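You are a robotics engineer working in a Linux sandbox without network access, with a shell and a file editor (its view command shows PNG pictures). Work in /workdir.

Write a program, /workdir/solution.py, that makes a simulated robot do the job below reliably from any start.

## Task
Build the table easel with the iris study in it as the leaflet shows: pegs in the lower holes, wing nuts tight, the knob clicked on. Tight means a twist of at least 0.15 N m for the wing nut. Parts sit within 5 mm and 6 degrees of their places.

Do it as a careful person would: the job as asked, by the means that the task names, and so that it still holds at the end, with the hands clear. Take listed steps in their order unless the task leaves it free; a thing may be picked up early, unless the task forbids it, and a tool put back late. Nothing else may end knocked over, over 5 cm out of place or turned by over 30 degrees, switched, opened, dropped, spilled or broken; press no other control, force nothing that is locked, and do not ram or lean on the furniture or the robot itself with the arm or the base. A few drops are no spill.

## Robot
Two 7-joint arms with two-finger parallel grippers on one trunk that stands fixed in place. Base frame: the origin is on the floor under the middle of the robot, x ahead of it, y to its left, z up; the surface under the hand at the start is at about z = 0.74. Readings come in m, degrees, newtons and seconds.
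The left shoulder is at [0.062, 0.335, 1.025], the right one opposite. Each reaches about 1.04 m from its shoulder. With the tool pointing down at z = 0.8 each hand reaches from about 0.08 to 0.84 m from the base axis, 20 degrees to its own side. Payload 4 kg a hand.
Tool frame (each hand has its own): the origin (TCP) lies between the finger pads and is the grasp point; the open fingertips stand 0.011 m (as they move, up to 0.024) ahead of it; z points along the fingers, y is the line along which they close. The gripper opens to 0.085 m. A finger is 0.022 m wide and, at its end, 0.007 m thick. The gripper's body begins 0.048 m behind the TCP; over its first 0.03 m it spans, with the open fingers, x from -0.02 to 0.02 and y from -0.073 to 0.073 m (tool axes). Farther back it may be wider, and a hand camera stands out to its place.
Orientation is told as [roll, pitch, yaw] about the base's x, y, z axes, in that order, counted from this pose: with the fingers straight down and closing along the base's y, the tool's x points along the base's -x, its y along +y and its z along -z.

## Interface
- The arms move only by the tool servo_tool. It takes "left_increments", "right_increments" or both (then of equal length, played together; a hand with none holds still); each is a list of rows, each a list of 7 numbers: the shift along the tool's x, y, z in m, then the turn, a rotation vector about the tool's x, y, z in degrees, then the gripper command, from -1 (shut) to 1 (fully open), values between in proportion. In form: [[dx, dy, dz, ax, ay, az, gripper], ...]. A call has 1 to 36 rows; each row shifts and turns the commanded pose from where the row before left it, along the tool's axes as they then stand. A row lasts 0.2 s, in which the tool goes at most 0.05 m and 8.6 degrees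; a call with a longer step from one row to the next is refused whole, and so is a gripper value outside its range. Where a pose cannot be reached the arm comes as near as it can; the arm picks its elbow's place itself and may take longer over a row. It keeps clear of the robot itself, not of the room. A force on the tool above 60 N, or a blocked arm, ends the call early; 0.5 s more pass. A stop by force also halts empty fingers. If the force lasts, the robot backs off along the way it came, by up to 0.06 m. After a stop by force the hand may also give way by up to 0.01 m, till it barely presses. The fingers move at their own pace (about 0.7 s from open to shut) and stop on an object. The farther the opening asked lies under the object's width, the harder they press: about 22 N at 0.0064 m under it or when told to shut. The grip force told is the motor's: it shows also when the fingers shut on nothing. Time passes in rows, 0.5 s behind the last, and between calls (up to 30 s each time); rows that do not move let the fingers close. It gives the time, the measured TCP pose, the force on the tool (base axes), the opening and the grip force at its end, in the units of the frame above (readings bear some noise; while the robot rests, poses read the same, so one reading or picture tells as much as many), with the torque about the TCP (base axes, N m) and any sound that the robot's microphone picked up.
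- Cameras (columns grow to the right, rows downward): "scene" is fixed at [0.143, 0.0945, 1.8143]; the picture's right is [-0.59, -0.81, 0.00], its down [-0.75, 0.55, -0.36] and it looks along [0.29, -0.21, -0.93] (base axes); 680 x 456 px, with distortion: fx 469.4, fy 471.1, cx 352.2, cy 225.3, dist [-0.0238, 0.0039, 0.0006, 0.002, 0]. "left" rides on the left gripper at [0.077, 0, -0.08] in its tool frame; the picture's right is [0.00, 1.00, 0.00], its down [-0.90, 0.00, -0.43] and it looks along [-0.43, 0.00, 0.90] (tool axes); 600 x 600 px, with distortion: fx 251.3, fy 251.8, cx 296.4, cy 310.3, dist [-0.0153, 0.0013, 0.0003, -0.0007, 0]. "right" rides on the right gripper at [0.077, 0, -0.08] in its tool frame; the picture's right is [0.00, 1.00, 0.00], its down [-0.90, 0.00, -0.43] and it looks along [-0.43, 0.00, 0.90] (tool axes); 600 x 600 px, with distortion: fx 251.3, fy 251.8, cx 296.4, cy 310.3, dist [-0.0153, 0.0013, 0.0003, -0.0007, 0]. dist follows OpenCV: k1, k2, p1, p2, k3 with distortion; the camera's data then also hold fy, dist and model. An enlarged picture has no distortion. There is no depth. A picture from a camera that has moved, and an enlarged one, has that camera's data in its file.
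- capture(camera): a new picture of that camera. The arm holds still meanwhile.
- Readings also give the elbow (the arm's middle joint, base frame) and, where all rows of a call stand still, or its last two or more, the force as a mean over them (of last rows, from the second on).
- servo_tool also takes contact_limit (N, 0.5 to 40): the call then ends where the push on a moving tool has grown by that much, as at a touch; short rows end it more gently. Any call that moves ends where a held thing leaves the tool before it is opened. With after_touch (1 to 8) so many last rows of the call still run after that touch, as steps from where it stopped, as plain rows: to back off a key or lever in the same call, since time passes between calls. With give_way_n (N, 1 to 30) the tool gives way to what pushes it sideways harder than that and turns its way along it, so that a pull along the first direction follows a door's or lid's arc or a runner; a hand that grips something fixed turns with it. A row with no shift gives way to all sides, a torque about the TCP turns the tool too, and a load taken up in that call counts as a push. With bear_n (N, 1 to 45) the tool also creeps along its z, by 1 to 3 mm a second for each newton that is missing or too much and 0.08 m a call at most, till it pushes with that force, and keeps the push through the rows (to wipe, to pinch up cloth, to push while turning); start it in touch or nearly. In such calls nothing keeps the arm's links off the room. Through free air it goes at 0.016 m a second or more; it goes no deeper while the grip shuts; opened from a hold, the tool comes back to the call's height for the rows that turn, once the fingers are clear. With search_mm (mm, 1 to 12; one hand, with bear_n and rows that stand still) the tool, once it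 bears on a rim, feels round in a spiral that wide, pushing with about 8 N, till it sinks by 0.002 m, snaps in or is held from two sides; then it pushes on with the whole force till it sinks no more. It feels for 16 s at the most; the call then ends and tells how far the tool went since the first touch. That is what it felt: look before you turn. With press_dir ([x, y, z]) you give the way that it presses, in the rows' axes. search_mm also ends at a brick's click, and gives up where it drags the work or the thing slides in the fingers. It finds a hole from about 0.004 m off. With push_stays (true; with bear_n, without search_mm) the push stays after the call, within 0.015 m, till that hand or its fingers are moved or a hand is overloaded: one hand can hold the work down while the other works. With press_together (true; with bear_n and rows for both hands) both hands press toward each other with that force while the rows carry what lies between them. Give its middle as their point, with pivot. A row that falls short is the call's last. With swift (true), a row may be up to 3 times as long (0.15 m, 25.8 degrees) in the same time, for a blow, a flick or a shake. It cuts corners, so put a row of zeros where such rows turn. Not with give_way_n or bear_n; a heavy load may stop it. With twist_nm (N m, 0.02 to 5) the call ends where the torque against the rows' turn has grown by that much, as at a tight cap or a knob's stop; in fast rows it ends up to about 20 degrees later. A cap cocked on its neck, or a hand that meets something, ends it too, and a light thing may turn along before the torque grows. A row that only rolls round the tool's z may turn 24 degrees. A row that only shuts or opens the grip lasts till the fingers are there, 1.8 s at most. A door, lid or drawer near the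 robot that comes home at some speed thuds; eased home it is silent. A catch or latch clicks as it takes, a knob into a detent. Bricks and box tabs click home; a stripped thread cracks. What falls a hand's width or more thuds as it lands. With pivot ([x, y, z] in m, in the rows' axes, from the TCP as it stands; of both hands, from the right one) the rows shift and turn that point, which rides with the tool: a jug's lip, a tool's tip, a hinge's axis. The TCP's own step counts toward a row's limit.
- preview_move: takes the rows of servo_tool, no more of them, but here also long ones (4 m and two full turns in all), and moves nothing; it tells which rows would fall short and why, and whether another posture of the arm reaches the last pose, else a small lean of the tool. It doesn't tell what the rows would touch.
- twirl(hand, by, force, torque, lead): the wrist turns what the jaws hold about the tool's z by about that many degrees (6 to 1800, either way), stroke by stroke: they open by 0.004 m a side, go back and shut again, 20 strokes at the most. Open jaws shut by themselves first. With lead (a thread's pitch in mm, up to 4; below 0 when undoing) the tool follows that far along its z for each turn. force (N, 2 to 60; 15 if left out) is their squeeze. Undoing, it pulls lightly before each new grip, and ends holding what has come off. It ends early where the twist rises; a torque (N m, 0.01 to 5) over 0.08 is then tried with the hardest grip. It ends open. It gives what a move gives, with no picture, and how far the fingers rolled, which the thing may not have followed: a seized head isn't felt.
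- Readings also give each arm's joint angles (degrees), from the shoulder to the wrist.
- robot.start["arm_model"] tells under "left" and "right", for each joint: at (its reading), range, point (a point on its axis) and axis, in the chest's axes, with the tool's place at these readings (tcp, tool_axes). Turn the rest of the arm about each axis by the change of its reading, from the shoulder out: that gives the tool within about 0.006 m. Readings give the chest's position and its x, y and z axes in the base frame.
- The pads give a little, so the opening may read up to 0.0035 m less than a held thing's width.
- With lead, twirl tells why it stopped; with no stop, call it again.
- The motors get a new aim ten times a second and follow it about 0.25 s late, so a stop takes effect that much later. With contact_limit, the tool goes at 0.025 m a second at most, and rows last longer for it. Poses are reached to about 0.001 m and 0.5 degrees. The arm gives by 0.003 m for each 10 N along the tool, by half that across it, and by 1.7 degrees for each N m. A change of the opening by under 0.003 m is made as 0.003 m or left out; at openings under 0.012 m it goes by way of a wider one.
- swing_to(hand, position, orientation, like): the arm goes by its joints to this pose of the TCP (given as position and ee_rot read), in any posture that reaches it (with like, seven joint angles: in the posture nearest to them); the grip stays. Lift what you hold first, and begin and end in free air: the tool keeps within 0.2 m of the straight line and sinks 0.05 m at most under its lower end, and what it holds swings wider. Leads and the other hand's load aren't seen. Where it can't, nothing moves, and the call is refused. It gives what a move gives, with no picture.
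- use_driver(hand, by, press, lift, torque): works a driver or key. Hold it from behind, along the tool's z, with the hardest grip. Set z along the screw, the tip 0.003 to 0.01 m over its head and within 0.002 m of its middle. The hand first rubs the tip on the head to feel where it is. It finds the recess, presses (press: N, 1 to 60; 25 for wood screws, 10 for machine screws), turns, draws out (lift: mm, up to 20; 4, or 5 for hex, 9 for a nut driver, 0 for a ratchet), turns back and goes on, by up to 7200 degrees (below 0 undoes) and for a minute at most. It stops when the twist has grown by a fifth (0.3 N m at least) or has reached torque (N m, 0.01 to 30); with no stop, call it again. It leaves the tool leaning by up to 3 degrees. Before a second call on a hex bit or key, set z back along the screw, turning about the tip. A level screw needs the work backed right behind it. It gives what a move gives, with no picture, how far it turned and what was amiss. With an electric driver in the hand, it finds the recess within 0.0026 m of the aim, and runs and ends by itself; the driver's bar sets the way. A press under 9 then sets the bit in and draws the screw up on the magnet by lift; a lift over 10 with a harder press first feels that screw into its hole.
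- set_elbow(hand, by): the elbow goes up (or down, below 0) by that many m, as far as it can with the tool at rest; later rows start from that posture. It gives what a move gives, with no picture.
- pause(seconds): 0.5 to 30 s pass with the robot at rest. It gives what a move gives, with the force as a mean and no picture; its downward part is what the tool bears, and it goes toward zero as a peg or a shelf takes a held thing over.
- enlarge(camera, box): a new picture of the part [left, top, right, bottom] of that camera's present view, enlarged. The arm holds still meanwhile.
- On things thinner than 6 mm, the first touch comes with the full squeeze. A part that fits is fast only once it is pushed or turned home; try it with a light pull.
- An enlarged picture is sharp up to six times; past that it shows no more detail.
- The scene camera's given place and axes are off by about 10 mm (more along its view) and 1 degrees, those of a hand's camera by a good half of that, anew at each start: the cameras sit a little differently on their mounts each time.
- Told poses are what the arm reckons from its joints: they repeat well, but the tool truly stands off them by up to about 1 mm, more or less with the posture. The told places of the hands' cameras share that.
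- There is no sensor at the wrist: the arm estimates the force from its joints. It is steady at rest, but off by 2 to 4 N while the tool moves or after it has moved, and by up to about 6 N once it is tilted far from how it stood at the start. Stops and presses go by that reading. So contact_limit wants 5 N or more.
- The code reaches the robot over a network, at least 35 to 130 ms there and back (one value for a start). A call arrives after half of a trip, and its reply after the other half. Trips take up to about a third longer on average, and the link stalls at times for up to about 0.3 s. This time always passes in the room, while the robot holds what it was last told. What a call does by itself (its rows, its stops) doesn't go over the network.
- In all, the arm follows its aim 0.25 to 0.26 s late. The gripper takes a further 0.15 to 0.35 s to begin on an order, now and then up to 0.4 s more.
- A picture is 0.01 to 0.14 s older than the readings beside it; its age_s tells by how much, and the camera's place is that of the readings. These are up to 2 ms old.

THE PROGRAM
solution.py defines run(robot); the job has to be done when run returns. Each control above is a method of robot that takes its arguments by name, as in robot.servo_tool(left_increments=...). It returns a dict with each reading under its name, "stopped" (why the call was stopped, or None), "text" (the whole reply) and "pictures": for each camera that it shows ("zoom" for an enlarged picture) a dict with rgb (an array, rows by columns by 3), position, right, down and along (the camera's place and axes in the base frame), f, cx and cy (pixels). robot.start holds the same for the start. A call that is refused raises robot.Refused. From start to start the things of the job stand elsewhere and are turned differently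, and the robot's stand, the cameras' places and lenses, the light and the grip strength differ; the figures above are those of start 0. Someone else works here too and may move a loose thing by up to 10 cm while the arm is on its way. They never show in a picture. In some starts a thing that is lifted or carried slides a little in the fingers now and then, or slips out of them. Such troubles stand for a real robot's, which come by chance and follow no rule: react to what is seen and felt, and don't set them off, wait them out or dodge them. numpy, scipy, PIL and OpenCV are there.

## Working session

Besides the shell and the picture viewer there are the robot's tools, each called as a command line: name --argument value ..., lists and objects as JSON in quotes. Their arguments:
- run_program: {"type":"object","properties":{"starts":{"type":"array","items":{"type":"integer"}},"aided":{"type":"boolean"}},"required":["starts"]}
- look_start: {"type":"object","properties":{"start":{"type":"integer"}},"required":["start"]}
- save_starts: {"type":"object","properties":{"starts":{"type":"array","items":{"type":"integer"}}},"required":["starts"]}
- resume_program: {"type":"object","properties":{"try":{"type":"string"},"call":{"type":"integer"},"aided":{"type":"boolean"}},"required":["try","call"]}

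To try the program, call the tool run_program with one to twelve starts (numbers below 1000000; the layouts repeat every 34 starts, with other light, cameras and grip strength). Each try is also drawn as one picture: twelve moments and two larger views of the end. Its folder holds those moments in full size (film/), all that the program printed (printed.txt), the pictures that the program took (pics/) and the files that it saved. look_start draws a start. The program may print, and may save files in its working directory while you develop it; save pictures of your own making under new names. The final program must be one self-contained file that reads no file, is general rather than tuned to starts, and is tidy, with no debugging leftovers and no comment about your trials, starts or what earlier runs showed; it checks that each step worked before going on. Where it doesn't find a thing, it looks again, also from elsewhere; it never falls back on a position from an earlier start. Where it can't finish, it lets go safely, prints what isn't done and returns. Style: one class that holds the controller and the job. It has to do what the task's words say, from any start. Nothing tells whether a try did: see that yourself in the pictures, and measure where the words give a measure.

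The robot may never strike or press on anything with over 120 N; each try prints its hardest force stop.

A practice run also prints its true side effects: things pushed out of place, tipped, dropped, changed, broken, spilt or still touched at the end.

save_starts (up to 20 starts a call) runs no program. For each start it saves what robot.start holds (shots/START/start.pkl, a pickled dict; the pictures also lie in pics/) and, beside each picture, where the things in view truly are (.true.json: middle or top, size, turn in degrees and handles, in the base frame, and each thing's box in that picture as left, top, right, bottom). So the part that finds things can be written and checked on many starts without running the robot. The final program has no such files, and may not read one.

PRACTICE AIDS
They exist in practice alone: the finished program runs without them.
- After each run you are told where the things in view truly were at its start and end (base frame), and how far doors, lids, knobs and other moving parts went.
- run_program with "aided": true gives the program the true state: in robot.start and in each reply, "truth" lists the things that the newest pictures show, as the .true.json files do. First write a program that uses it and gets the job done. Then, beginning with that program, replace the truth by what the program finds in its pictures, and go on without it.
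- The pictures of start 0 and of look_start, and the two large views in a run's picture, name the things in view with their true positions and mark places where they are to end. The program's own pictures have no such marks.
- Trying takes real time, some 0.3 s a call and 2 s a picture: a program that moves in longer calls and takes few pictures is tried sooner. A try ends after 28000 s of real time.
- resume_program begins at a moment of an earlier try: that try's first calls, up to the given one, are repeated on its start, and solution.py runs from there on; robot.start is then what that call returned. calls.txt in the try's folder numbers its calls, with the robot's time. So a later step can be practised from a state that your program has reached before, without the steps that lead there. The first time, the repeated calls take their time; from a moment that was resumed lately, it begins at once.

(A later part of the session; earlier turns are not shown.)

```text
[1260 #742]   easel 89 0.17 [-0.39  0.37  0.09 28.5 ]
[1260 #742] PUSHER 8 ('right', 0.036, 3.2, '(0.651,-0.282,0.832) tilt 75 dir 45 camup -0.0') cpu 0.42
[1272 #744]   easel 1152 0.7 [ 0.76 -0.78 -1.1   2.57]
[1279 #748]   easel 1148 0.7 [0.2  0.35 0.34 0.64]
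[1279 #748]   pushed; easel moved [ 1.   -0.18 -0.76] 0.18
[1279 #748] PUSHER 8 ('right', 0.036, 2.8, '(0.547,-0.181,0.831) tilt 75 dir 60 camup -0.0') cpu 0.47
[1283 #750]   easel 840 0.59 [-0.09 -0.42 -0.55  1.28]
[1283 #750]   easel 840 0.58 [-0.  0. -0. -0.]
[1283 #750]   easel 841 0.58 [-0. -0.  0. -0.]
[1294 #754]   easel 846 0.7 [ 0.67  0.81 -0.36 50.74]
[1294 #754]   pushed; easel moved [ 0.57  1.03 -0.91] 0.32
[1294 #755]   PIN table [0.] True
[1294 #755]   detect right 0.72 [('mast', [0.482, 0.086, 0.752]), ('study', [0.643, -0.008, 0.819]), ('knob', [0.517, -0.163, 0.748])] cpu 7.85
[1313 #758]   detect scene 0.72 [('clamp', [0.46, -0.141, 0.749])] cpu 2.89
[1322 #762]   detect left 0.72 [] cpu 0.33
[1322 #762]   detect left 0.66 [] cpu 0.39
[1327 #764]   detect scene 0.66 [] cpu 0.44
[1327 #765]   detect scene 0.66 [] cpu 0.55
[1327 #766]   detect scene 0.66 [] cpu 0.46
[1327 #767]   detect scene 0.66 [] cpu 0.42
[1327 #768]   detect scene 0.66 [] cpu 0.15
[1327 #769]   detect scene 0.66 [] cpu 0.39
[1327 #770]   detect scene 0.66 [] cpu 0.14
[1327 #771]   detect scene 0.66 [] cpu 0.16
[1333 #773]   detect left 0.66 [] cpu 0.36
[1335 #775]   detect left 0.66 [] cpu 0.55
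[1338 #777]   detect left 0.66 [] cpu 0.34
[1346 #781]   detect right 0.66 [] cpu 0.28
[1350 #783]   detect right 0.66 [] cpu 0.38
[1353 #785]   detect right 0.66 [] cpu 0.33
[1356 #787]   detect right 0.66 [] cpu 0.23
[1359 #789]   detect right 0.66 [] cpu 0.23
[1359 #789]   LOSE mast advance
[1359 #789]   LOSE study advance
[1359 #789]   LOSE clamp advance
[1359 #789]   LOSE knob advance
With 11 parts in place: the nut is not to be found.
Not done: nut, mast, study, clamp, knob.
[1362 #790] END cpu 243.69 wall 2246.41 MB 316

start 96: the program ran to its end; ended at 1459 s after 811 calls; force stops 0; side effects: none; picture: runs/054_start96/film.png
truly, at the start (base frame, m): weighted easel sole middle [0.677, -0.033, 0.754], turned 51.0 degrees; easel foot middle [0.475, 0.067, 0.766], turned -43.0 degrees; easel upright middle [0.463, 0.163, 0.749], turned -40.0 degrees; ledge peg middle [0.41, -0.059, 0.747], turned -22.0 degrees; easel foot middle [0.731, -0.093, 0.766], turned -51.0 degrees; easel upright middle [0.773, -0.128, 0.749], turned -45.0 degrees; ledge peg middle [0.49, -0.145, 0.747], turned -58.0 degrees; picture ledge middle [0.841, -0.277, 0.748], turned -137.0 degrees; top rail middle [0.654, -0.268, 0.746], turned 171.0 degrees; easel mast middle [0.416, 0.185, 0.752], turned -133.0 degrees; iris study middle [0.698, 0.135, 0.819], turned -26.0 degrees; picture clamp middle [0.336, 0.033, 0.749], turned 49.0 degrees; brush trough middle [0.406, 0.24, 0.748], turned 45.0 degrees; wing nut middle [0.546, -0.105, 0.746], turned 131.0 degrees; wing nut middle [0.817, -0.2, 0.746], turned -157.0 degrees; mast knob middle [0.553, 0.05, 0.748], turned 164.0 degrees
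truly, at the end (base frame, m): weighted easel sole middle [0.571, -0.039, 0.754], turned 129.0 degrees; easel foot middle [0.524, 0.012, 0.766], turned -52.0 degrees; easel upright middle [0.528, 0.015, 0.852], turned 127.0 degrees; ledge peg middle [0.606, -0.1, 0.81], turned -53.0 degrees; easel foot middle [0.611, -0.097, 0.766], turned -52.0 degrees; easel upright middle [0.615, -0.094, 0.852], turned -54.0 degrees; ledge peg middle [0.519, 0.009, 0.81], turned -52.0 degrees; picture ledge middle [0.563, -0.046, 0.824], turned -51.0 degrees; top rail middle [0.572, -0.039, 0.936], turned 129.0 degrees; easel mast middle [0.572, -0.039, 0.877], turned -51.0 degrees; iris study middle [0.556, -0.052, 0.896], turned -51.0 degrees; picture clamp middle [0.564, -0.046, 0.972], turned -51.0 degrees; brush trough middle [0.52, -0.08, 0.768], turned 129.0 degrees; wing nut middle [0.528, 0.015, 0.951], turned 91.0 degrees; wing nut middle [0.615, -0.094, 0.951], turned 169.0 degrees; mast knob middle [0.573, -0.038, 1.004], turned 113.0 degrees
2 #771]   meas drive off [0.31 1.03 3.77] [ 0.06  0.01 -0.06] part [51.    0.69] mates [23.    0.39] F [0.4 3.6 0.7]
[1375 #774]   seated True knob [51.    0.88] [-0.66  1.68  1.45] [-0.06 -0.01  0.01] true 
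[1377 #776]   easel 579 0.9 [ 0.1  -0.21  0.14  0.27]
[1377 #776]   above knob [60.    0.93] 258.36 [ 0.51  0.01  0.91 15.55] true 
[1385 #781]     OFF ['advance', 'advance', 'click_on', 'run_through'] 3.05 0.38 F [1.2 0.7 4. ] [ 36.3  40.9  16.8  49.2 -11.1  90.8 -83.4] time: 1384.6
[1388 #784]     OFF ['advance', 'advance', 'click_on', 'run_through'] 4.22 0.2 F [0.9 0.5 9. ] [ 36.3  40.8  16.8  49.6 -11.1  90.3 -83.4] time: 1388.1
[1389 #785]     OFF ['advance', 'advance', 'click_on', 'run_through'] 5.7 0.4 F [ 1.1  0.7 10.3] [ 36.3  40.6  16.8  49.9 -11.1  90.1 -83.3] time: 1389.2
[1390 #786]     OFF ['advance', 'advance', 'click_on', 'run_through'] 6.86 0.5 F [ 0.6  0.9 12.9] [ 36.3  40.6  16.8  49.9 -11.1  89.9 -83.3] time: 1390.4
[1392 #787]     call servo_tool ['advance', 'click_on', 'run_through'] F [ 1.7  1.  13.2] None ['heard: snap'] []
[1392 #787]     OFF ['advance', 'advance', 'click_on', 'run_through'] 7.7 0.5 F [ 1.7  1.  13.2] [ 36.4  40.5  16.8  50.4 -11.   89.6 -83.3] time: 1391.5
[1395 #790]   easel 581 0.85 [-0.17  0.42 -0.41 -0.07]
[1395 #790]   above knob [59.    0.88] 257.91 [  0.18  -0.39  -0.44 -10.94] true 
[1395 #790] PUSHER 8 ('right', 0.036, 4.4, '(0.580,-0.121,0.831) tilt 75 dir 39 camup 0.0') cpu 0.47
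[1407 #793]   easel 1043 0.74 [ 2.03  0.66 -0.98  1.44]
[1415 #797]   easel 1043 0.78 [-0.36 -0.34  0.47  3.5 ]
[1415 #797]   pushed; easel moved [ 1.72  0.81 -0.51] 0.28
[1415 #797] PUSHER 8 ('left', 0.036, 6.3, '(0.489,-0.009,0.831) tilt 75 dir 54 camup 0.0') cpu 0.36
[1433 #801]     swing 2 left [-16.   5.  -2.  64.   0. 110. 130.] -> [ 28.  35.  -1.  60.  29. 110. 135.] off [-1.  0. -2. -0.  1.  1. -1.] 
[1436 #802]     swing 2 left [ 26.  35.  -3.  60.  30. 111. 134.] -> [ 72.  64.   1.  56.  57. 110. 139.] off [-0. -0. -0. -0.  0.  0. -0.] 
[1437 #804]   easel 701 0.65 [-0.4  -0.09 -0.78 -2.43]
[1437 #804]   easel 703 0.65 [ 0.07  0.08 -0.07 -0.37]
[1437 #804]   easel 702 0.65 [ 0.01  0.01 -0.01 -0.11]
[1449 #808]   easel 721 0.69 [-0.56 -0.64  0.68 -1.48]
[1449 #808]   pushed; easel moved [-0.92 -0.26 -0.19] 0.25
[1458 #810]     swing 3 left [ 70.  54.  -3.  87.  45.  79. 104.] -> [-34.   3. -20.  91.   1.  86. 129.] off [ 5. -0.  6.  0. -0.  0.  0.] 
The easel is built.
[1459 #811] END cpu 250.16 wall 2635.39 MB 337

start 97: the program ran to its end; ended at 1276 s after 704 calls; force stops 0; side effects: none; picture: runs/054_start97/film.png
truly, at the start (base frame, m): weighted easel sole middle [0.636, 0.014, 0.754], turned 47.0 degrees; easel foot middle [0.571, 0.093, 0.766], turned -60.0 degrees; easel upright middle [0.503, 0.19, 0.749], turned -47.0 degrees; ledge peg middle [0.456, -0.016, 0.747], turned -51.0 degrees; easel foot middle [0.809, -0.011, 0.766], turned -51.0 degrees; easel upright middle [0.825, -0.102, 0.749], turned -46.0 degrees; ledge peg middle [0.565, -0.126, 0.747], turned -32.0 degrees; picture ledge middle [0.959, -0.15, 0.748], turned 152.0 degrees; top rail middle [0.673, -0.203, 0.746], turned -17.0 degrees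; easel mast middle [0.48, 0.242, 0.752], turned -130.0 degrees; iris study middle [0.662, 0.217, 0.819], turned -34.0 degrees; picture clamp middle [0.408, 0.042, 0.749], turned 50.0 degrees; brush trough middle [0.433, 0.267, 0.748], turned 47.0 degrees; wing nut middle [0.708, -0.085, 0.746], turned 109.0 degrees; wing nut middle [0.494, -0.069, 0.746], turned 46.0 degrees; mast knob middle [0.284, 0.147, 0.748], turned 1.0 degrees
truly, at the end (base frame, m): weighted easel sole middle [0.562, 0.073, 0.754], turned 44.0 degrees; easel foot middle [0.609, 0.125, 0.766], turned -137.0 degrees; easel upright middle [0.612, 0.121, 0.852], turned -138.0 degrees; ledge peg middle [0.605, 0.129, 0.809], turned -136.0 degrees; easel foot middle [0.508, 0.028, 0.766], turned -136.0 degrees; easel upright middle [0.512, 0.025, 0.852], turned 42.0 degrees; ledge peg middle [0.505, 0.033, 0.809], turned -136.0 degrees; picture ledge middle [0.554, 0.081, 0.824], turned -136.0 degrees; top rail middle [0.562, 0.072, 0.936], turned 44.0 degrees; easel mast middle [0.562, 0.073, 0.877], turned 44.0 degrees; iris study middle [0.548, 0.088, 0.895], turned -136.0 degrees; picture clamp middle [0.555, 0.081, 0.972], turned -136.0 degrees; brush trough middle [0.517, 0.121, 0.768], turned 44.0 degrees; wing nut middle [0.612, 0.121, 0.951], turned 177.0 degrees; wing nut middle [0.512, 0.025, 0.951], turned 96.0 degrees; mast knob middle [0.563, 0.072, 1.004], turned -60.0 degrees
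8 0.83 [ 0.24 -0.03 -0.26  2.29]
[1211 #673]   above knob [53.    0.87] 258.89 [-0.54  0.06  2.16 29.03] true 
[1222 #679]     OFF ['advance', 'advance', 'click_on', 'run_through'] 4.09 0.22 F [0.3 0.8 6.5] [  8.4  42.2 -44.1  56.1  27.8  90.5  31.3] time: 1221.7
[1223 #680]     OFF ['advance', 'advance', 'click_on', 'run_through'] 5.51 0.32 F [0.3 0.9 8. ] [  8.4  42.2 -44.1  56.1  27.8  90.4  31.3] time: 1222.9
[1224 #681]     OFF ['advance', 'advance', 'click_on', 'run_through'] 6.99 0.36 F [0.7 0.8 9.7] [  8.3  42.1 -44.1  56.4  27.8  90.2  31.3] time: 1224.1
[1225 #682]     OFF ['advance', 'advance', 'click_on', 'run_through'] 8.31 0.5 F [ 0.3  0.7 12.3] [  8.3  42.1 -44.1  56.5  27.8  90.   31.2] time: 1225.3
[1226 #683]     OFF ['advance', 'advance', 'click_on', 'run_through'] 9.71 0.58 F [ 0.3  1.4 13.8] [  8.3  42.1 -44.1  56.5  27.8  89.9  31.2] time: 1226.5
[1228 #684]     call servo_tool ['advance', 'click_on', 'run_through'] F [-0.7  1.9 16.6] None ['heard: snap'] []
[1228 #684]     OFF ['advance', 'advance', 'click_on', 'run_through'] 10.44 0.64 F [-0.7  1.9 16.6] [  8.3  42.1 -44.1  56.7  27.9  89.7  31.2] time: 1227.6
[1230 #687]   easel 1010 0.73 [-0.25  0.11  0.19  0.64]
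[1230 #687]   above knob [49.    0.84] 257.58 [ 0.23  1.06 -1.32 -5.23] true 
[1230 #687] PUSHER 8 None cpu 0.37
[1230 #687] PUSHER 6 ('left', 0.036, 4.8, '(0.478,0.059,0.832) tilt 75 dir -76 camup -0.0') cpu 0.39
[1242 #689]     swing 3 left [ 14.  43. -44.  37.  29. 107.  35.] -> [-30.  41. -25. 132. -88.  59.  79.] off [ 1. -0.  1. -0.  0.  1. -0.] 
[1243 #691]   easel 1188 0.73 [ 0.41  0.24 -0.62 -3.26]
[1252 #695]   easel 1189 0.82 [-0.08  0.25 -0.04 -0.03]
[1252 #695]   pushed; easel moved [ 0.3   0.26 -0.66] 0.19
[1252 #695] PUSHER 8 ('left', 0.036, 3.2, '(0.582,0.154,0.831) tilt 75 dir -46 camup -0.0') cpu 0.43
[1256 #697]   easel 958 0.8 [ 0.7  -0.12 -0.15  0.82]
[1264 #701]   easel 961 0.79 [ 0.09  0.13  0.1  -1.45]
[1264 #701]   pushed; easel moved [ 0.78  0.12 -0.05] 0.04
[1271 #702]     swing 2 left [ -31.   65.  -19.  133. -121.   67.  114.] -> [-56.  39. -49. 112. -54.  77. 114.] off [ 0.  0.  0.  0. -0.  0.  0.] 
[1273 #703]     swing 1 left [-56.  39. -49. 112. -54.  77. 115.] -> [-68.  26. -65. 101. -20.  83. 115.] off [ 0.  0.  0. -0. -0.  0.  0.] 
[1276 #704]     swing 1 left [-68.  26. -64. 101. -20.  83. 115.] -> [-80.  13. -80.  90.  13.  88. 115.] off [ 1. -0.  1. -0. -0. -0.  1.] 
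The easel is built.
[1276 #704] END cpu 214.28 wall 2400.73 MB 358

start 98: the program ran to its end; ended at 1288 s after 709 calls; force stops 0; side effects: none; picture: runs/054_start98/film.png
truly, at the start (base frame, m): weighted easel sole middle [0.702, 0.084, 0.754], turned 118.0 degrees; easel foot middle [0.563, 0.174, 0.766], turned 123.0 degrees; easel upright middle [0.551, 0.25, 0.749], turned -47.0 degrees; ledge peg middle [0.618, 0.018, 0.747], turned -50.0 degrees; easel foot middle [0.778, -0.051, 0.766], turned -50.0 degrees; easel upright middle [0.889, -0.045, 0.749], turned -42.0 degrees; ledge peg middle [0.565, -0.015, 0.747], turned -48.0 degrees; picture ledge middle [0.916, -0.203, 0.748], turned 125.0 degrees; top rail middle [0.716, -0.212, 0.746], turned -16.0 degrees; easel mast middle [0.484, 0.249, 0.752], turned -135.0 degrees; iris study middle [0.708, 0.271, 0.819], turned -74.0 degrees; picture clamp middle [0.769, 0.176, 0.749], turned -12.0 degrees; brush trough middle [0.435, 0.271, 0.748], turned -138.0 degrees; wing nut middle [0.704, -0.048, 0.746], turned -149.0 degrees; wing nut middle [0.591, 0.054, 0.746], turned 131.0 degrees; mast knob middle [0.337, 0.156, 0.748], turned -35.0 degrees
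truly, at the end (base frame, m): weighted easel sole middle [0.583, 0.131, 0.754], turned 23.0 degrees; easel foot middle [0.645, 0.163, 0.766], turned -158.0 degrees; easel upright middle [0.647, 0.158, 0.852], turned -159.0 degrees; ledge peg middle [0.515, 0.114, 0.809], turned -158.0 degrees; easel foot middle [0.516, 0.108, 0.766], turned -158.0 degrees; easel upright middle [0.518, 0.104, 0.852], turned 20.0 degrees; ledge peg middle [0.644, 0.168, 0.81], turned -158.0 degrees; picture ledge middle [0.578, 0.141, 0.824], turned -157.0 degrees; top rail middle [0.584, 0.13, 0.936], turned 23.0 degrees; easel mast middle [0.583, 0.13, 0.877], turned 23.0 degrees; iris study middle [0.576, 0.15, 0.896], turned -157.0 degrees; picture clamp middle [0.579, 0.14, 0.972], turned -157.0 degrees; brush trough middle [0.558, 0.192, 0.768], turned -157.0 degrees; wing nut middle [0.518, 0.104, 0.951], turned 160.0 degrees; wing nut middle [0.647, 0.159, 0.951], turned 157.0 degrees; mast knob middle [0.584, 0.129, 1.004], turned -112.0 degrees

[1230 #682]     OFF ['advance', 'advance', 'click_on', 'run_through'] 3.86 0.14 F [ 0.2 -1.3  4.8] [ 38.8  38.6  39.4  58.7 -23.5  89.5 -80.9] time: 1230.0
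[1234 #685]     OFF ['advance', 'advance', 'click_on', 'run_through'] 4.18 0.33 F [ 0.1 -1.3 12. ] [ 38.8  38.5  39.4  59.  -23.5  89.1 -80.8] time: 1233.5
[1235 #686]     OFF ['advance', 'advance', 'click_on', 'run_through'] 5.56 0.42 F [-0.3 -0.6 13.6] [ 38.8  38.5  39.3  59.1 -23.5  88.9 -80.7] time: 1234.6
[1236 #687]     OFF ['advance', 'advance', 'click_on', 'run_through'] 7.02 0.52 F [-0.2 -0.9 14.5] [ 38.8  38.5  39.3  59.1 -23.6  88.9 -80.7] time: 1235.8
[1237 #688]     call servo_tool ['advance', 'click_on', 'run_through'] F [-0.7 -0.9 15.5] None ['heard: snap'] []
[1237 #688]     OFF ['advance', 'advance', 'click_on', 'run_through'] 7.58 0.52 F [-0.7 -0.9 15.5] [ 38.9  38.5  39.3  59.3 -23.5  88.6 -80.7] time: 1237.0
[1238 #689]     OFF ['advance', 'advance', 'click_on', 'run_through'] 3.82 0.09 F [ 0.3 -0.7 -0.8] [ 38.3  38.2  39.2  55.3 -23.1  93.1 -81.9] time: 1238.3
[1240 #691]   easel 790 0.79 [-0.08  0.08 -0.08  0.67]
[1240 #691]   above knob [51.    0.84] 257.39 [ 0.19 -0.12 -0.53 -0.74] true 
[1240 #691] PUSHER 8 ('left', 0.036, 3.5, '(0.495,0.144,0.832) tilt 75 dir -82 camup -0.0') cpu 0.48
[1247 #693]     swing 2 left [ 35.  39.  38.  42. -24. 105. -84.] -> [ -4.  32.   6.  74. -43.  94. -24.] off [ 1.  0.  1. -0. -0.  1.  0.] 
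[1251 #694]     swing 2 left [ -3.  32.   7.  74. -44.  95. -24.] -> [-42.  25. -26. 105. -63.  83.  37.] off [ 1.  0.  1. -0. -0.  1. -0.] 
[1253 #696]   easel 1187 0.74 [ 0.02 -0.26 -0.37  0.8 ]
[1261 #700]   easel 1186 0.79 [0.38 0.15 0.18 0.42]
[1261 #700]   pushed; easel moved [ 0.42 -0.01 -0.19] 0.07
[1261 #700] PUSHER 8 ('left', 0.036, 2.7, '(0.630,0.198,0.831) tilt 75 dir -67 camup -0.0') cpu 0.47
[1266 #702]   easel 951 0.77 [ 0.58  0.45 -0.61 -2.27]
[1274 #706]   easel 947 0.81 [-0.28 -0.19  0.4  -0.87]
[1274 #706]   pushed; easel moved [ 0.27  0.52 -0.21] 0.18
[1280 #707]     swing 1 left [-38.  65. -20.  99. -73.  60.  67.] -> [-19.  53.  10.  97. -58.  68.  19.] off [-1.  0. -1. -0.  1. -1. -0.] 
[1283 #708]     swing 1 left [-20.  53.   8.  97. -57.  67.  18.] -> [  0.  40.  40.  96. -44.  75. -30.] off [-1. -0. -2. -0.  1. -1. -1.] 
[1288 #709]     swing 2 left [ -1.  40.  38.  96. -43.  74. -31.] -> [  38.   16.  100.   93.  -15.   90. -128.] off [ 0.  1.  2.  0. -1.  0.  1.] 
The easel is built.
[1288 #709] END cpu 216.45 wall 2364.0 MB 352

start 99: the program ran to its end; ended at 2013 s after 1139 calls; force stops 0; side effects: none; picture: runs/054_start99/film.png
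truly, at the start (base frame, m): weighted easel sole middle [0.602, 0.052, 0.754], turned -48.0 degrees; easel foot middle [0.569, 0.229, 0.766], turned -53.0 degrees; easel upright middle [0.451, 0.232, 0.749], turned -50.0 degrees; ledge peg middle [0.52, -0.042, 0.747], turned -69.0 degrees; easel foot middle [0.475, -0.088, 0.766], turned -145.0 degrees; easel upright middle [0.799, -0.043, 0.749], turned -48.0 degrees; ledge peg middle [0.7, -0.081, 0.747], turned -54.0 degrees; picture ledge middle [0.956, -0.105, 0.748], turned 110.0 degrees; top rail middle [0.776, -0.24, 0.746], turned -18.0 degrees; easel mast middle [0.543, 0.27, 0.752], turned -135.0 degrees; iris study middle [0.628, 0.13, 0.819], turned -43.0 degrees; picture clamp middle [0.29, 0.166, 0.749], turned -9.0 degrees; brush trough middle [0.453, 0.333, 0.748], turned 52.0 degrees; wing nut middle [0.758, 0.023, 0.746], turned 42.0 degrees; wing nut middle [0.633, -0.11, 0.746], turned 146.0 degrees; mast knob middle [0.407, 0.086, 0.748], turned 113.0 degrees
truly, at the end (base frame, m): weighted easel sole middle [0.54, 0.007, 0.754], turned -46.0 degrees; easel foot middle [0.585, -0.047, 0.766], turned -47.0 degrees; easel upright middle [0.492, 0.057, 0.852], turned -48.0 degrees; ledge peg middle [0.484, 0.05, 0.809], turned -46.0 degrees; easel foot middle [0.488, 0.054, 0.766], turned -47.0 degrees; easel upright middle [0.588, -0.043, 0.853], turned -48.0 degrees; ledge peg middle [0.579, -0.05, 0.809], turned -44.0 degrees; picture ledge middle [0.532, -0.001, 0.824], turned -46.0 degrees; top rail middle [0.54, 0.007, 0.936], turned -45.0 degrees; easel mast middle [0.54, 0.008, 0.877], turned -45.0 degrees; iris study middle [0.525, -0.008, 0.896], turned -46.0 degrees; picture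 clamp middle [0.531, 0.0, 0.972], turned -45.0 degrees; brush trough middle [0.492, -0.038, 0.768], turned -47.0 degrees; wing nut middle [0.587, -0.043, 0.951], turned 38.0 degrees; wing nut middle [0.492, 0.057, 0.951], turned 179.0 degrees; mast knob middle [0.54, 0.008, 1.004], turned 118.0 degrees
7  16.3  91.1  91.2] time: 1933.9
[1935 #1111]     OFF ['advance', 'advance', 'click_on', 'run_through'] 8.75 0.41 F [ 1.8  0.  13. ] [ 25.4  42.3 -24.5  49.2  16.2  90.8  91.2] time: 1935.1
[1936 #1112]     OFF ['advance', 'advance', 'click_on', 'run_through'] 10.22 0.41 F [ 1.5 -0.4 13.7] [ 25.5  42.4 -24.5  49.   16.3  90.8  91.2] time: 1936.2
[1937 #1113]     OFF ['advance', 'advance', 'click_on', 'run_through'] 11.61 0.51 F [ 1.7  0.  14.9] [ 25.4  42.3 -24.5  49.2  16.3  90.6  91.2] time: 1937.4
[1938 #1114]     call servo_tool ['advance', 'click_on', 'run_through'] F [ 1.1 -0.4 16.4] None ['heard: snap'] []
[1938 #1114]     OFF ['advance', 'advance', 'click_on', 'run_through'] 12.16 0.61 F [ 1.1 -0.4 16.4] [ 25.4  42.2 -24.5  49.6  16.3  90.3  91.1] time: 1938.5
[1941 #1117]   easel 627 0.82 [-0.19  0.19 -0.31 -0.72]
[1941 #1117]   above knob [61.    0.87] 257.4 [-0.7  -0.27 -0.69 13.78] true 
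[1941 #1117] PUSHER 8 ('right', 0.036, 4.7, '(0.556,-0.073,0.832) tilt 75 dir 44 camup -0.0') cpu 0.42
[1956 #1120]   easel 1000 0.7 [ 0.23 -1.23 -0.49  0.52]
[1964 #1124]   easel 992 0.7 [ 0.21 -0.25 -0.14  0.97]
[1964 #1124]   pushed; easel moved [ 0.45 -1.34 -0.64] 0.09
[1964 #1124] PUSHER 8 ('left', 0.036, 6.5, '(0.453,0.030,0.831) tilt 75 dir 59 camup -0.0') cpu 0.34
[1972 #1125]     swing 2 right [ -42.   94.  -59.  141. -161.   58.   -9.] -> [-38.  49. -39. 116. -80.  72.  60.] off [ 0. -0.  0.  0. -0.  0.  0.] 
[1974 #1126]     swing 1 right [-38.  48. -39. 116. -80.  72.  60.] -> [-36.  26. -30. 104. -40.  79.  95.] off [-0. -0. -0.  0.  0. -0.  0.] 
[1977 #1127]     swing 1 right [-36.  26. -30. 104. -40.  79.  95.] -> [-34.   3. -20.  91.   1.  86. 129.] off [-2.  0. -2. -0.  0. -0. -0.] 
[1984 #1129]     swing 2 left [-20.   8. -69.  85.  81. 105. 128.] -> [ 26.  34. -34.  74.  67. 108. 130.] off [ 1. -0.  2.  0. -1. -1.  1.] 
[1987 #1130]     swing 2 left [ 27.  34. -33.  74.  66. 107. 131.] -> [ 72.  61.   0.  64.  52. 111. 132.] off [ 1.  0.  2.  0. -1. -1.  1.] 
[1988 #1132]   easel 621 0.63 [ 0.88  0.09  0.46 -5.73]
[1988 #1132]   easel 623 0.63 [-0.   -0.04  0.02 -0.03]
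[1988 #1132]   easel 622 0.63 [-0.   -0.02  0.01 -0.07]
[2000 #1136]   easel 627 0.69 [ 0.1   0.25 -0.16 -0.95]
[2000 #1136]   pushed; easel moved [0.92 0.8  0.33] 0.39
[2009 #1138]     swing 3 left [ 74.  67.   6.  64.  47. 104. 129.] -> [ 14.  30. -96.  86.  51.  79. 147.] off [-0. -1.  1. -0. -1. -1.  1.] 
The easel is built.
[2013 #1139] END cpu 323.29 wall 3386.09 MB 348
```

```bash
cd /workdir; grep "^With\|^A \|^Not\|^While" runs/054_start*/printed.txt | cut -c10-170 | sed 's/printed.txt://' | uniq -c; grep "PIN" runs/054_start*/printed.txt | cut -c15-120 | sed 's/printed.txt://' | awk '{printf "%s; ", $0} END {print ""}' | sed 's/  */ /g' | cut -c1-3500
```

```text
      1 start88/With 7 parts in place: the trough is not where it was.
      1 start88/With 11 parts in place: the nut slipped out of the fingers.
      1 start88/With 11 parts in place: the nut lies otherwise than it seemed.
      1 start88/With 11 parts in place: the nut slipped out of the fingers.
      1 start88/With 11 parts in place: the nut lies otherwise than it seemed.
      1 start88/With 11 parts in place: the nut slipped out of the fingers.
      1 start88/With 11 parts in place: the left arm was stopped: stopped in row 1 (left hand): the held thing left the tool; the commanded pose is now the m
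      1 start88/With 11 parts in place: the nut lies otherwise than it seemed.
      1 start88/With 16 parts in place: the peg is not home.
      1 start89/With 2 parts in place: the foot is not where it was.
      2 start91/With 10 parts in place: the nut sits askew in the fingers.
      1 start92/With 11 parts in place: the nut lies otherwise than it seemed.
      3 start92/With 11 parts in place: the nut sits askew in the fingers.
      1 start92/With 12 parts in place: the mast cannot be seated as it sits in the fingers.
      1 start93/With 16 parts in place: the peg is not home.
      1 start94/With 3 parts in place: the left arm finds no free way.
      1 start94/With 3 parts in place: the upright is not where it was.
      1 start94/With 3 parts in place: the trough is not where it was.
      1 start94/With 3 parts in place: the mast is not where it was.
      1 start95/With 0 parts in place: the sole is not where it was.
      1 start95/With 0 parts in place: the nut is not where it was.
      1 start95/With 0 parts in place: the foot is not where it was.
      1 start95/With 10 parts in place: the nut did not come between the fingers.
      3 start95/With 11 parts in place: the nut is not to be found.
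      1 start95/Not done: nut, mast, study, clamp, knob.
      1 start96/With 5 parts in place: the peg does not go into its seat.
      1 start96/With 11 parts in place: the nut lies otherwise than it seemed.
      1 start96/With 11 parts in place: the nut sits askew in the fingers.
      1 start98/With 0 parts in place: the foot is not where it was.
      2 start99/With 0 parts in place: the sole slipped out of the fingers.
      1 start99/With 2 parts in place: the foot did not come between the fingers.
      1 start99/With 7 parts in place: the trough slipped out of the fingers.
      1 start99/With 8 parts in place: the ledge slipped out of the fingers.
      1 start99/With 11 parts in place: the nut did not come between the fingers.
      1 start99/With 11 parts in place: the nut lies otherwise than it seemed.
      1 start99/With 11 parts in place: the nut sits askew in the fingers.
      1 start99/With 11 parts in place: the right arm was stopped: its way is out of reach.
      1 start99/With 12 parts in place: the peg is not home.
88/[38 #19] PIN table [0. 0.56 0. 0. 0.13 1.6 1.49 1.5 0.57] True; 88/[1247 #664] PIN table [0.77] True; 88/[1260 #671] PIN hand 1.0; 89/[37 #20] PIN table [0.84] True; 89/[37 #20] PIN table [0.85 0.75 0. 0. 0. 1.29 1.51 1.48 0. ] True; 89/[1006 #556] PIN table [0.95] True; 89/[1018 #563] PIN hand 1.0; 90/[35 #19] PIN table [0.64] True; 90/[35 #19] PIN table [0.71 0.88 0. 0. 0.79 0.04 0.63 0.46 0. ] True; 90/[1112 #617] PIN table [0.43] True; 90/[1120 #624] PIN hand 0.0; 90/[1126 #629] PIN table [0.26] True; 90/[1129 #631] PIN table [0.86] True; 90/[1144 #638] PIN hand 0.57; 91/[33 #19] PIN table [0.43] True; 91/[33 #19] PIN table [0.43 1.18 1. 0. 0. 1.44 1.38 0.57 0. ] True; 91/[1278 #673] PIN table [0.81] True; 91/[1294 #681] PIN hand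 1.0; 92/[32 #19] PIN table [0.88] True; 92/[32 #19] PIN table [0.97 0.96 0. 0. 0.82 0.71 1.13 1.21 0.91] True; 92/[1244 #672] PIN table [0.83] True; 92/[1261 #680] PIN hand 0.99; 92/[1268 #682] PIN hand 1.0; 92/[1274 #687] PIN table [1.] True; 92/[1348 #713] PIN table [0.86] True; 92/[1361 #721] PIN hand 0.71; 93/[38 #19] PIN table [1.27] True; 93/[38 #19] PIN table [1.04 0.3 0. 0. 0.56 0.5 0.83 1.1 0. ] True; 93/[1032 #568] PIN table [1.] True; 93/[1045 #575] PIN hand 1.0; 94/[36 #20] PIN table [0.73] True; 94/[36 #20] PIN table [0.91 0.89 0. 0.73 0.79 0.64 1.11 1.22 0. ] True; 94/[194 #108] PIN table [1.13 0.87] True; 94/[1038 #573] PIN table [1.02] True; 94/[1050 #580] PIN hand 0.0; 94/[1075 #593] PIN hand 0.0; 94/[1081 #598] PIN table [0.] True; 94/[1094 #603] PIN table [0.71] True; 94/[1106 #610] PIN hand 1.0; 95/[39 #19] PIN table [0.84] True; 95/[39 #19] PIN table [0.84 0.84 0. 0. 0.62 1.29 1.48 1.44 0. ] True; 95/[1189 #704] PIN table [0.] True; 95/[1294 #755] PIN table [0.] True; 96/[31 #19] PIN table [0.] True; 96/[31 #19] PIN table [0. 1.3 0. 0. 0. 1.2 1.34 0.57 0. ] True; 96/[1146 #630] PIN table [0.77] True; 96/[1159 #637] PIN hand 1.0; 97/[36 #19] PIN table [1.21] True; 97/[36 #19] PIN table [1.22 0.59 0. 0. 0.93 1.13 0.46 0.6 0. ] True; 97/[994 #541] PIN table [0.85] True; 97/[1006 #548] PIN hand 1.0; 98/[35 #20] PIN table [0.] True; 98/[35 #20] PIN table [0. 0.38 0. 0. 0. 0.92 1.04 1.15 1.16] True; 98/[1013 #546] PIN table [0.87] True; 98/[1023 #553] PIN hand 1.0; 99/[31 #19] PIN table [0.77] True; 99/[31 #19] PIN table [0.65 0.55 0. 0.83 0.76 0.39 1.44 1.48 0. ] True; 99/[1683 #947] PIN table [0.14] True; 99/[1695 #954] PIN hand 0.0; 99/[1701 #959] PIN table [0.14] True; 99/[1711 #963] PIN table [0.57] True; 99/[1726 #973] PIN hand 0.0; 
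```

View /workdir/runs/054_start99/film.png

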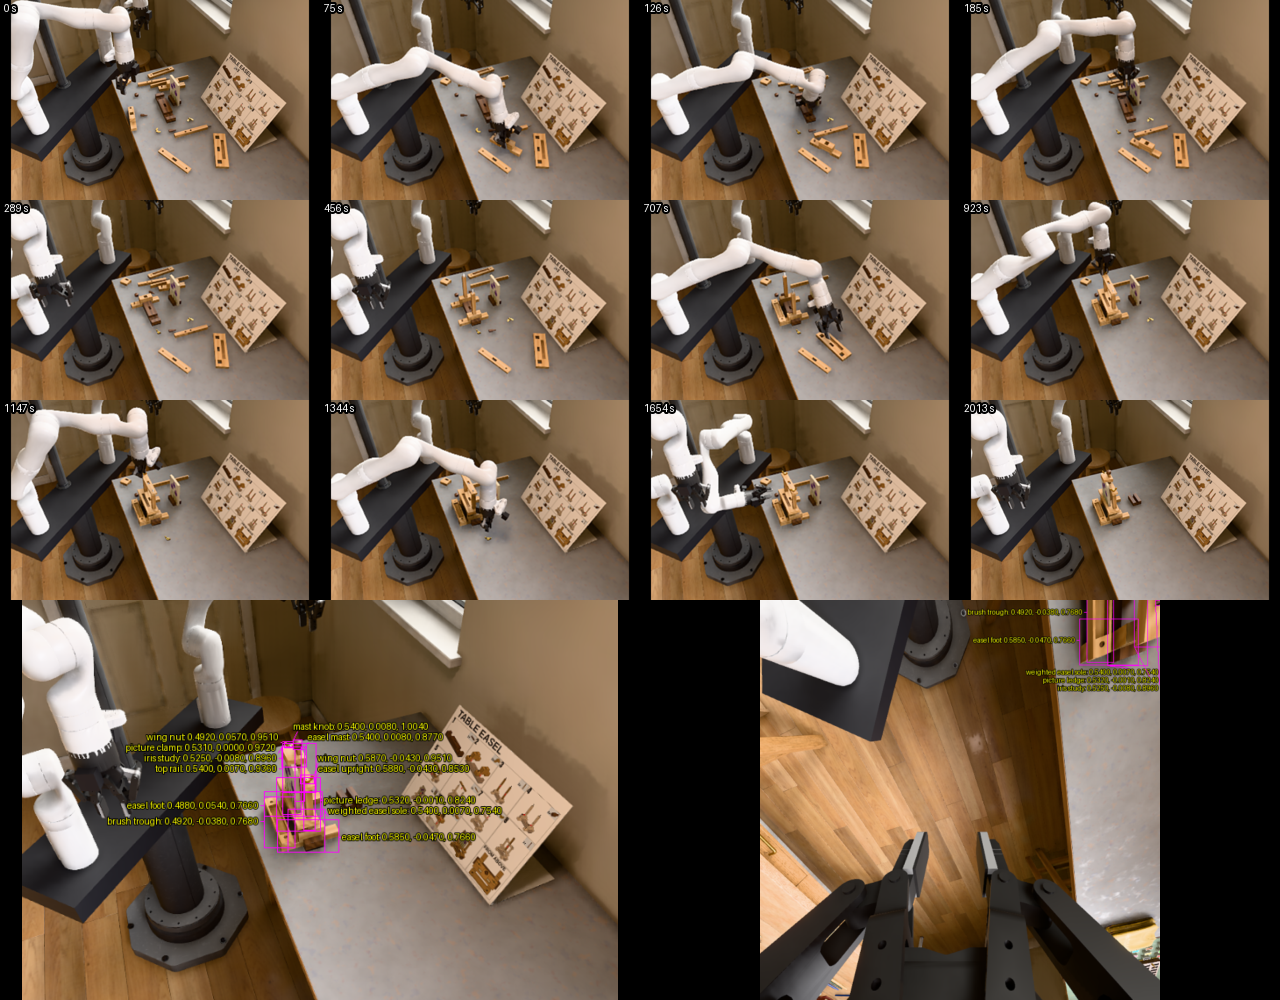

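```bash
cd /workdir; f=runs/054_start95/printed.txt; n=$(grep -n "the nut did not come" $f | cut -d: -f1); sed -n "$((n-22)),$((n+8))p" $f | cut -c1-210; echo; f=runs/054_start88/printed.txt; n=$(grep -n "the nut slipped" $f | head -1| cut -d: -f1); sed -n "$((n-12)),$((n+75))p" $f | grep -v "swing\|verify\|detect.*\[\] " | cut -c1-200
```

```text
[700 #439]   easel 346 0.88 [-0.85 -0.45  0.41  0.3 ]
[703 #442]   meas approach off [ 0.25 -0.38 28.63] [ 0.05 -0.14 -0.02] part [197.     0.91] mates [16.    0.75] [0. 0.] F [-0.1  1.2 -1.8]
[703 #442]   insight [0.32 6.01 0.   0.  ]
[706 #445]   meas peek off [70.82 59.08 48.17] [-0.1   0.02  0.2 ] part [123.     0.93] mates [54.    0.83] [51.    0.84] F [-1.   0.3  0.1]
[709 #448]   meas insert off [-0.15 -0.69 28.4 ] [ 0.36  0.44 -0.24] part [198.     0.91] mates [16.    0.69] [0. 0.] F [-0.4  0.4 -1.8]
[712 #451]   drive rail offset [0. 0.] is [ 0.39 -0.04] aim-tool [-0.26  0.14] true 
[714 #452]   push drive left 2.38 F [-0.3 -1.5  2.3]
[714 #453]   meas drive off [ 0.04 -0.49  0.14] [ 0.2  -0.12  0.19] part [184.    0.9] mates [27.    0.93] [0. 0.] F [-0.3 -1.5  2.3]
[718 #456]   seated True rail [192.     0.95] [ 0.37 -0.64 -0.01] [ 0.12 -0.12  0.09] true 
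[718 #456] PLAN 10 nut right stage 5.57 w 34 (0.766,-0.116,0.766) tilt 15 dir 54 camup 0.3 | (0.518,-0.014,0.766) tilt 15 dir 110 camup 0.3 cpu 0.24
[722 #458]   look nut mark 0.78 True share 0.75 scores [38, 39, -6, 40, 39, 10] up [-0.  1. -0.] moved [-0.11 -0.74] 1.25 true 
[722 #459]   verify scene (nut 0.00), mast 0.98, study 0.90, clamp 0.98, knob 0.83
[726 #461]   push pick left 1.62 F [-0.3  1.5  1.4]
[735 #466]   hold True 231 0.77 slid [0.53 0.14 0.22] [ 0.02 -0.14 -0.07] true 
[740 #471]   look nut mark 0.93 True share 0.89 scores [51, 10] up [ 0.  1. -0.] moved [0.66 0.85] 0.65 true 
[740 #471] PLAN 10 nut left stage 2.18 w 34 (0.520,-0.015,0.764) tilt 0 dir -166 camup -0.0 | (0.513,-0.021,0.764) tilt 58 dir 10 camup 0.8 cpu 0.08
[746 #473]     swing 2 right [ 23.  36.  -6.  74. -12.  69.  87.] -> [-41.  24. -43.  82.   0.  78. 101.] off [ 0. -0.  1. -0. -0.  0.  0.] 
[749 #474]     swing 2 right [-41.  24. -42.  82.   0.  79. 101.] -> [-105.   13.  -80.   90.   13.   88.  115.] off [-0. -1.  1.  0. -1. -0.  1.] 
[756 #476]   look nut mark 0.93 True share 0.89 scores [53, 2] up [ 0.  1. -0.] moved [0.95 0.01] 0.14 true 
[756 #477]   verify scene (nut 0.00), (mast 0.95), (study 0.00), clamp 0.94, knob 0.81
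[762 #480]     call servo_tool ['pick', 'grip', 'set_jaws'] F [1.5 0.6 1.3] stopped in row 1 (left hand): the held thing left the tool; the comman [] []
[763 #481]   LOSE nut pick
With 10 parts in place: the nut did not come between the fingers.
[765 #482]   push <genexpr> left 2.27 F [-1.   1.1 -2. ]
[768 #483]   push <genexpr> left 1.68 F [ 0.3 -0.4 -0.9]
[768 #484]   detect left 0.72 [('nut', [0.517, -0.028, 0.746])] cpu 0.6
[776 #486]   detect scene 0.72 [] cpu 0.57
[784 #491]   detect left 0.72 [] cpu 0.48
[784 #491]   detect left 0.66 [] cpu 0.61
[789 #493]   detect scene 0.66 [] cpu 0.58
[789 #494]   detect scene 0.66 [] cpu 0.56

[776 #452] PLAN 11 nut left stage 7.67 w 9 (0.732,0.128,0.771) tilt 30 dir 34 camup 0.5 | (0.694,0.078,0.771) tilt 30 dir 60 camup 0.5 cpu 0.81
[792 #457]   look nut mark 0.87 True share 0.79 scores [32, -21, 30, 31, 34, 2] up [-0.  1.  0.] moved [-1.51 -0.85] 0.59 true 
[800 #464]   hold True 95 0.8 slid [-1.08  0.11  1.06] [ 0.01 -0.    0.08] true 
[807 #469]   look nut mark 0.88 True share 0.8 scores [40, 5] up [0. 1. 0.] moved [-0.87 -0.78] 0.63 true 
[807 #469] PLAN 11 nut left stage 3.04 w 34 (0.704,0.077,0.764) tilt 0 dir -23 camup 0.0 | (0.716,0.075,0.764) tilt 58 dir 50 camup 0.8 cpu 0.11
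[810 #471]   look nut mark 0.92 True share 0.87 scores [50, -8] up [0. 1. 0.] moved [-0.46  0.72] 1.82 true 
[824 #478]     call servo_tool ['bring', 'travel', 'run_through'] F [-2.8  0.3  2.4] stopped in row 18 (left hand): the held thing left the tool; the comma [] []
[826 #479]   LOSE nut feel_load
With 11 parts in place: the nut slipped out of the fingers.
[831 #482]   detect scene 0.72 [('nut', [0.714, 0.058, 0.746])] cpu 0.84
[831 #482] PLAN 11 nut left stage 6.44 w 34 (0.716,0.054,0.764) tilt 0 dir 84 camup -0.0 | (0.716,0.055,0.764) tilt 58 dir 50 camup 0.8 cpu 0.22
[840 #484]   look nut mark 0.93 True share 0.89 scores [52, 2] up [ 0.  1. -0.] moved [-1.06 -0.04] 0.7 true 
With 11 parts in place: the nut lies otherwise than it seemed.
[840 #484] PLAN 11 nut left stage 5.94 w 34 (0.715,0.054,0.764) tilt 0 dir 105 camup -0.0 | (0.716,0.055,0.764) tilt 58 dir 50 camup 0.8 cpu 0.18
[841 #486]   look nut mark 0.93 True share 0.88 scores [52, 3] up [ 0.  1. -0.] moved [ 0.42 -0.13] 0.09 true 
[853 #494]   LOSE nut feel_load
With 11 parts in place: the nut slipped out of the fingers.
[874 #503]   detect left 0.72 [('nut', [0.75, 0.14, 0.746])] cpu 1.13
[874 #503] PLAN shove nut right 0.17 (0.720,0.142,0.767) tilt 35 dir 60 camup -0.6 (0.772,0.112,0.767) tilt 35 dir 60 camup -0.6
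[912 #506]   look nut mark 0.72 True share 0.77 scores [28, -8, 27, -2, 27, -10] up [ 0.    0.86 -0.52] moved [-0.27  0.26] 1.36 true 
[920 #509]   push shove left 1.62 F [-0.4  0.7  0.5]
[924 #511]   LOSE nut shove
[932 #514]   detect scene 0.72 [('nut', [0.792, 0.132, 0.746])] cpu 0.76
[932 #514] PLAN 11 nut left stage 6.59 w 34 (0.799,0.132,0.766) tilt 15 dir 2 camup 0.3 | (0.677,0.017,0.768) tilt 46 dir 50 camup 0.7 cpu 0.34
[938 #516]   look nut mark 0.91 True share 0.85 scores [46, 26] up [ 0.    0.86 -0.52] moved [-2.05 -0.22] 0.13 true 
[954 #525]   hold True 198 0.86 slid [ 0.34  0.14 -0.11] [ 0.3   4.04 -0.31] true 
[961 #530]   look nut mark 0.82 True share 0.72 scores [20, 27, -5, -20, 27, 8] up [-0.  1.  0.] moved [-2.3 -1.5] 0.39 true 
[961 #530] PLAN 11 nut left stage 2.15 w 34 (0.684,0.022,0.764) tilt 0 dir 51 camup 0.0 | (0.676,0.015,0.764) tilt 58 dir 50 camup 0.8 cpu 0.14
[963 #532]   look nut mark 0.94 True share 0.9 scores [53, -3] up [ 0.  1. -0.] moved [-0.6  1. ] 0.65 true 
With 11 parts in place: the nut lies otherwise than it seemed.
[963 #532] PLAN 11 nut left stage 2.09 w 34 (0.684,0.023,0.764) tilt 0 dir -127 camup -0.0 | (0.676,0.015,0.764) tilt 58 dir 50 camup 0.8 cpu 0.14
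[965 #534]   look nut mark 0.95 True share 0.92 scores [56, -1] up [ 0.  1. -0.] moved [ 0.17 -0.08] 0.0 true 
[977 #542]   LOSE nut feel_load
With 11 parts in place: the nut slipped out of the fingers.
[978 #544]     call servo_tool ['park', 'travel', 'run_through'] F [-1.7  0.4  2.4] stopped in row 1 (left hand): the held thing left the tool; the comman [] []
With 11 parts in place: the left arm was stopped: stopped in row 1 (left hand): the held thing left the tool; the commanded pose is now the measured one.
[980 #546] REVIEW
[992 #552]   easel 1483 0.75 [-1.27  1.29 -0.48 19.8   0.57 -0.38  0.35 -0.31 -2.98 -3.05]
[992 #552] PUSHER 8 ('right', 0.036, 5.1, '(0.531,0.038,0.831) tilt 75 dir 74 camup -0.0') cpu 0.4
[1007 #556]   easel 640 0.83 [ 0.36  1.86 -0.73 -3.15]
[1014 #560]   easel 653 0.78 [-0.09  0.01  0.2   0.73]
[1014 #560]   pushed; easel moved [ 0.25  1.74 -0.53] 0.14
[1014 #560] PUSHER 8 None cpu 0.41
[1014 #560] PUSHER 6 ('right', 0.085, 4.7, '(0.469,0.179,0.851) tilt 75 dir 74 camup -0.0') cpu 0.46
[1019 #562]   easel 447 0.67 [  0.69  -2.28  -0.24 -15.07]
[1026 #566]   easel 458 0.83 [-0.19 -0.08  0.44  0.94]
[1026 #566]   pushed; easel moved [ 0.38 -1.41  0.2 ] 0.81
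[1037 #571]   detect scene 0.72 [('nut', [0.678, 0.016, 0.749])] cpu 1.05
[1037 #571] PLAN 11 nut left seat 0.87 w 13 (0.678,0.016,0.767) tilt 0 dir 0 camup 0.0 | (0.569,0.064,0.974) tilt 0 dir 0 camup 0.0 cpu 0.9
[1049 #574]   look nut mark 0.63 True share 0.52 scores [6, -15, 6, 6, -15, 11, 6, -2, -2, 0] up [0. 0. 1.] moved [-0.    0.01] 4.07 true 
With 11 parts in place: the nut lies otherwise than it seemed.
[1049 #574] PLAN 11 nut left seat 0.61 w 13 (0.677,0.016,0.767) tilt 0 dir 0 camup 0.0 | (0.569,0.064,0.974) tilt 0 dir 0 camup 0.0 cpu 0.05
[1051 #576]   look nut mark 0.8 True share 0.83 scores [38, 4, -4, -5, -3, 4] up [0. 0. 1.] moved [-0.34 -0.3 ] 10.82 true 
[1061 #583]   hold True 92 0.74 slid [ 0.52  0.19 -0.08] [ 0.32 -0.67 -0.  ] true 
[1061 #583]   easel 504 0.79 [-0.46  0.28 -0.   18.35]
[1065 #586]   meas approach off [ 0.34 -0.3  10.75] [ 0.22 -0.01  0.08] part [91.    0.73] mates [59.    0.88] F [0.6 0.  1.2]
[1065 #586]   insight [ 0.1  20.55]
[1068 #589]   meas peek off [139.38 -61.34  33.29] [-0.23  0.3  -0.2 ] part [49.    0.67] mates [63.    0.87] F [0.5 0.  0. ]
[1072 #592]   meas insert off [-0.89 -0.3  11.68] [ 0.04 -0.24  0.45] part [92.    0.71] mates [63.    0.79] F [0.8 0.3 1.1]
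[1076 #595]   drive nut offset [0. 0.] is [-0.24 -0.1 ] aim-tool [0.09 0.01] true 
[1077 #597]   meas drive off [-0.2  -0.39 -0.47] [ 0.1   0.02 -0.23] part [85.    0.74] mates [41.    0.93] F [0.3 0.3 3.5]
[1081 #600]   seated True nut [66.    0.77] [-0.14 -0.34 -0.35] [ -0.04   0.2  -89.41] true 
[1084 #603]   easel 596 0.94 [ 0.02  0.02  0.33 -0.7 ]
[1084 #603]   above nut [85.    0.86] 207.51 [-0.02 -0.    0.06 -1.2 ] true 
[1091 #607]     twist 142 q7 57.8 sq 0.6 open 17.2 T [-0.17 -0.04 -0.01]
```

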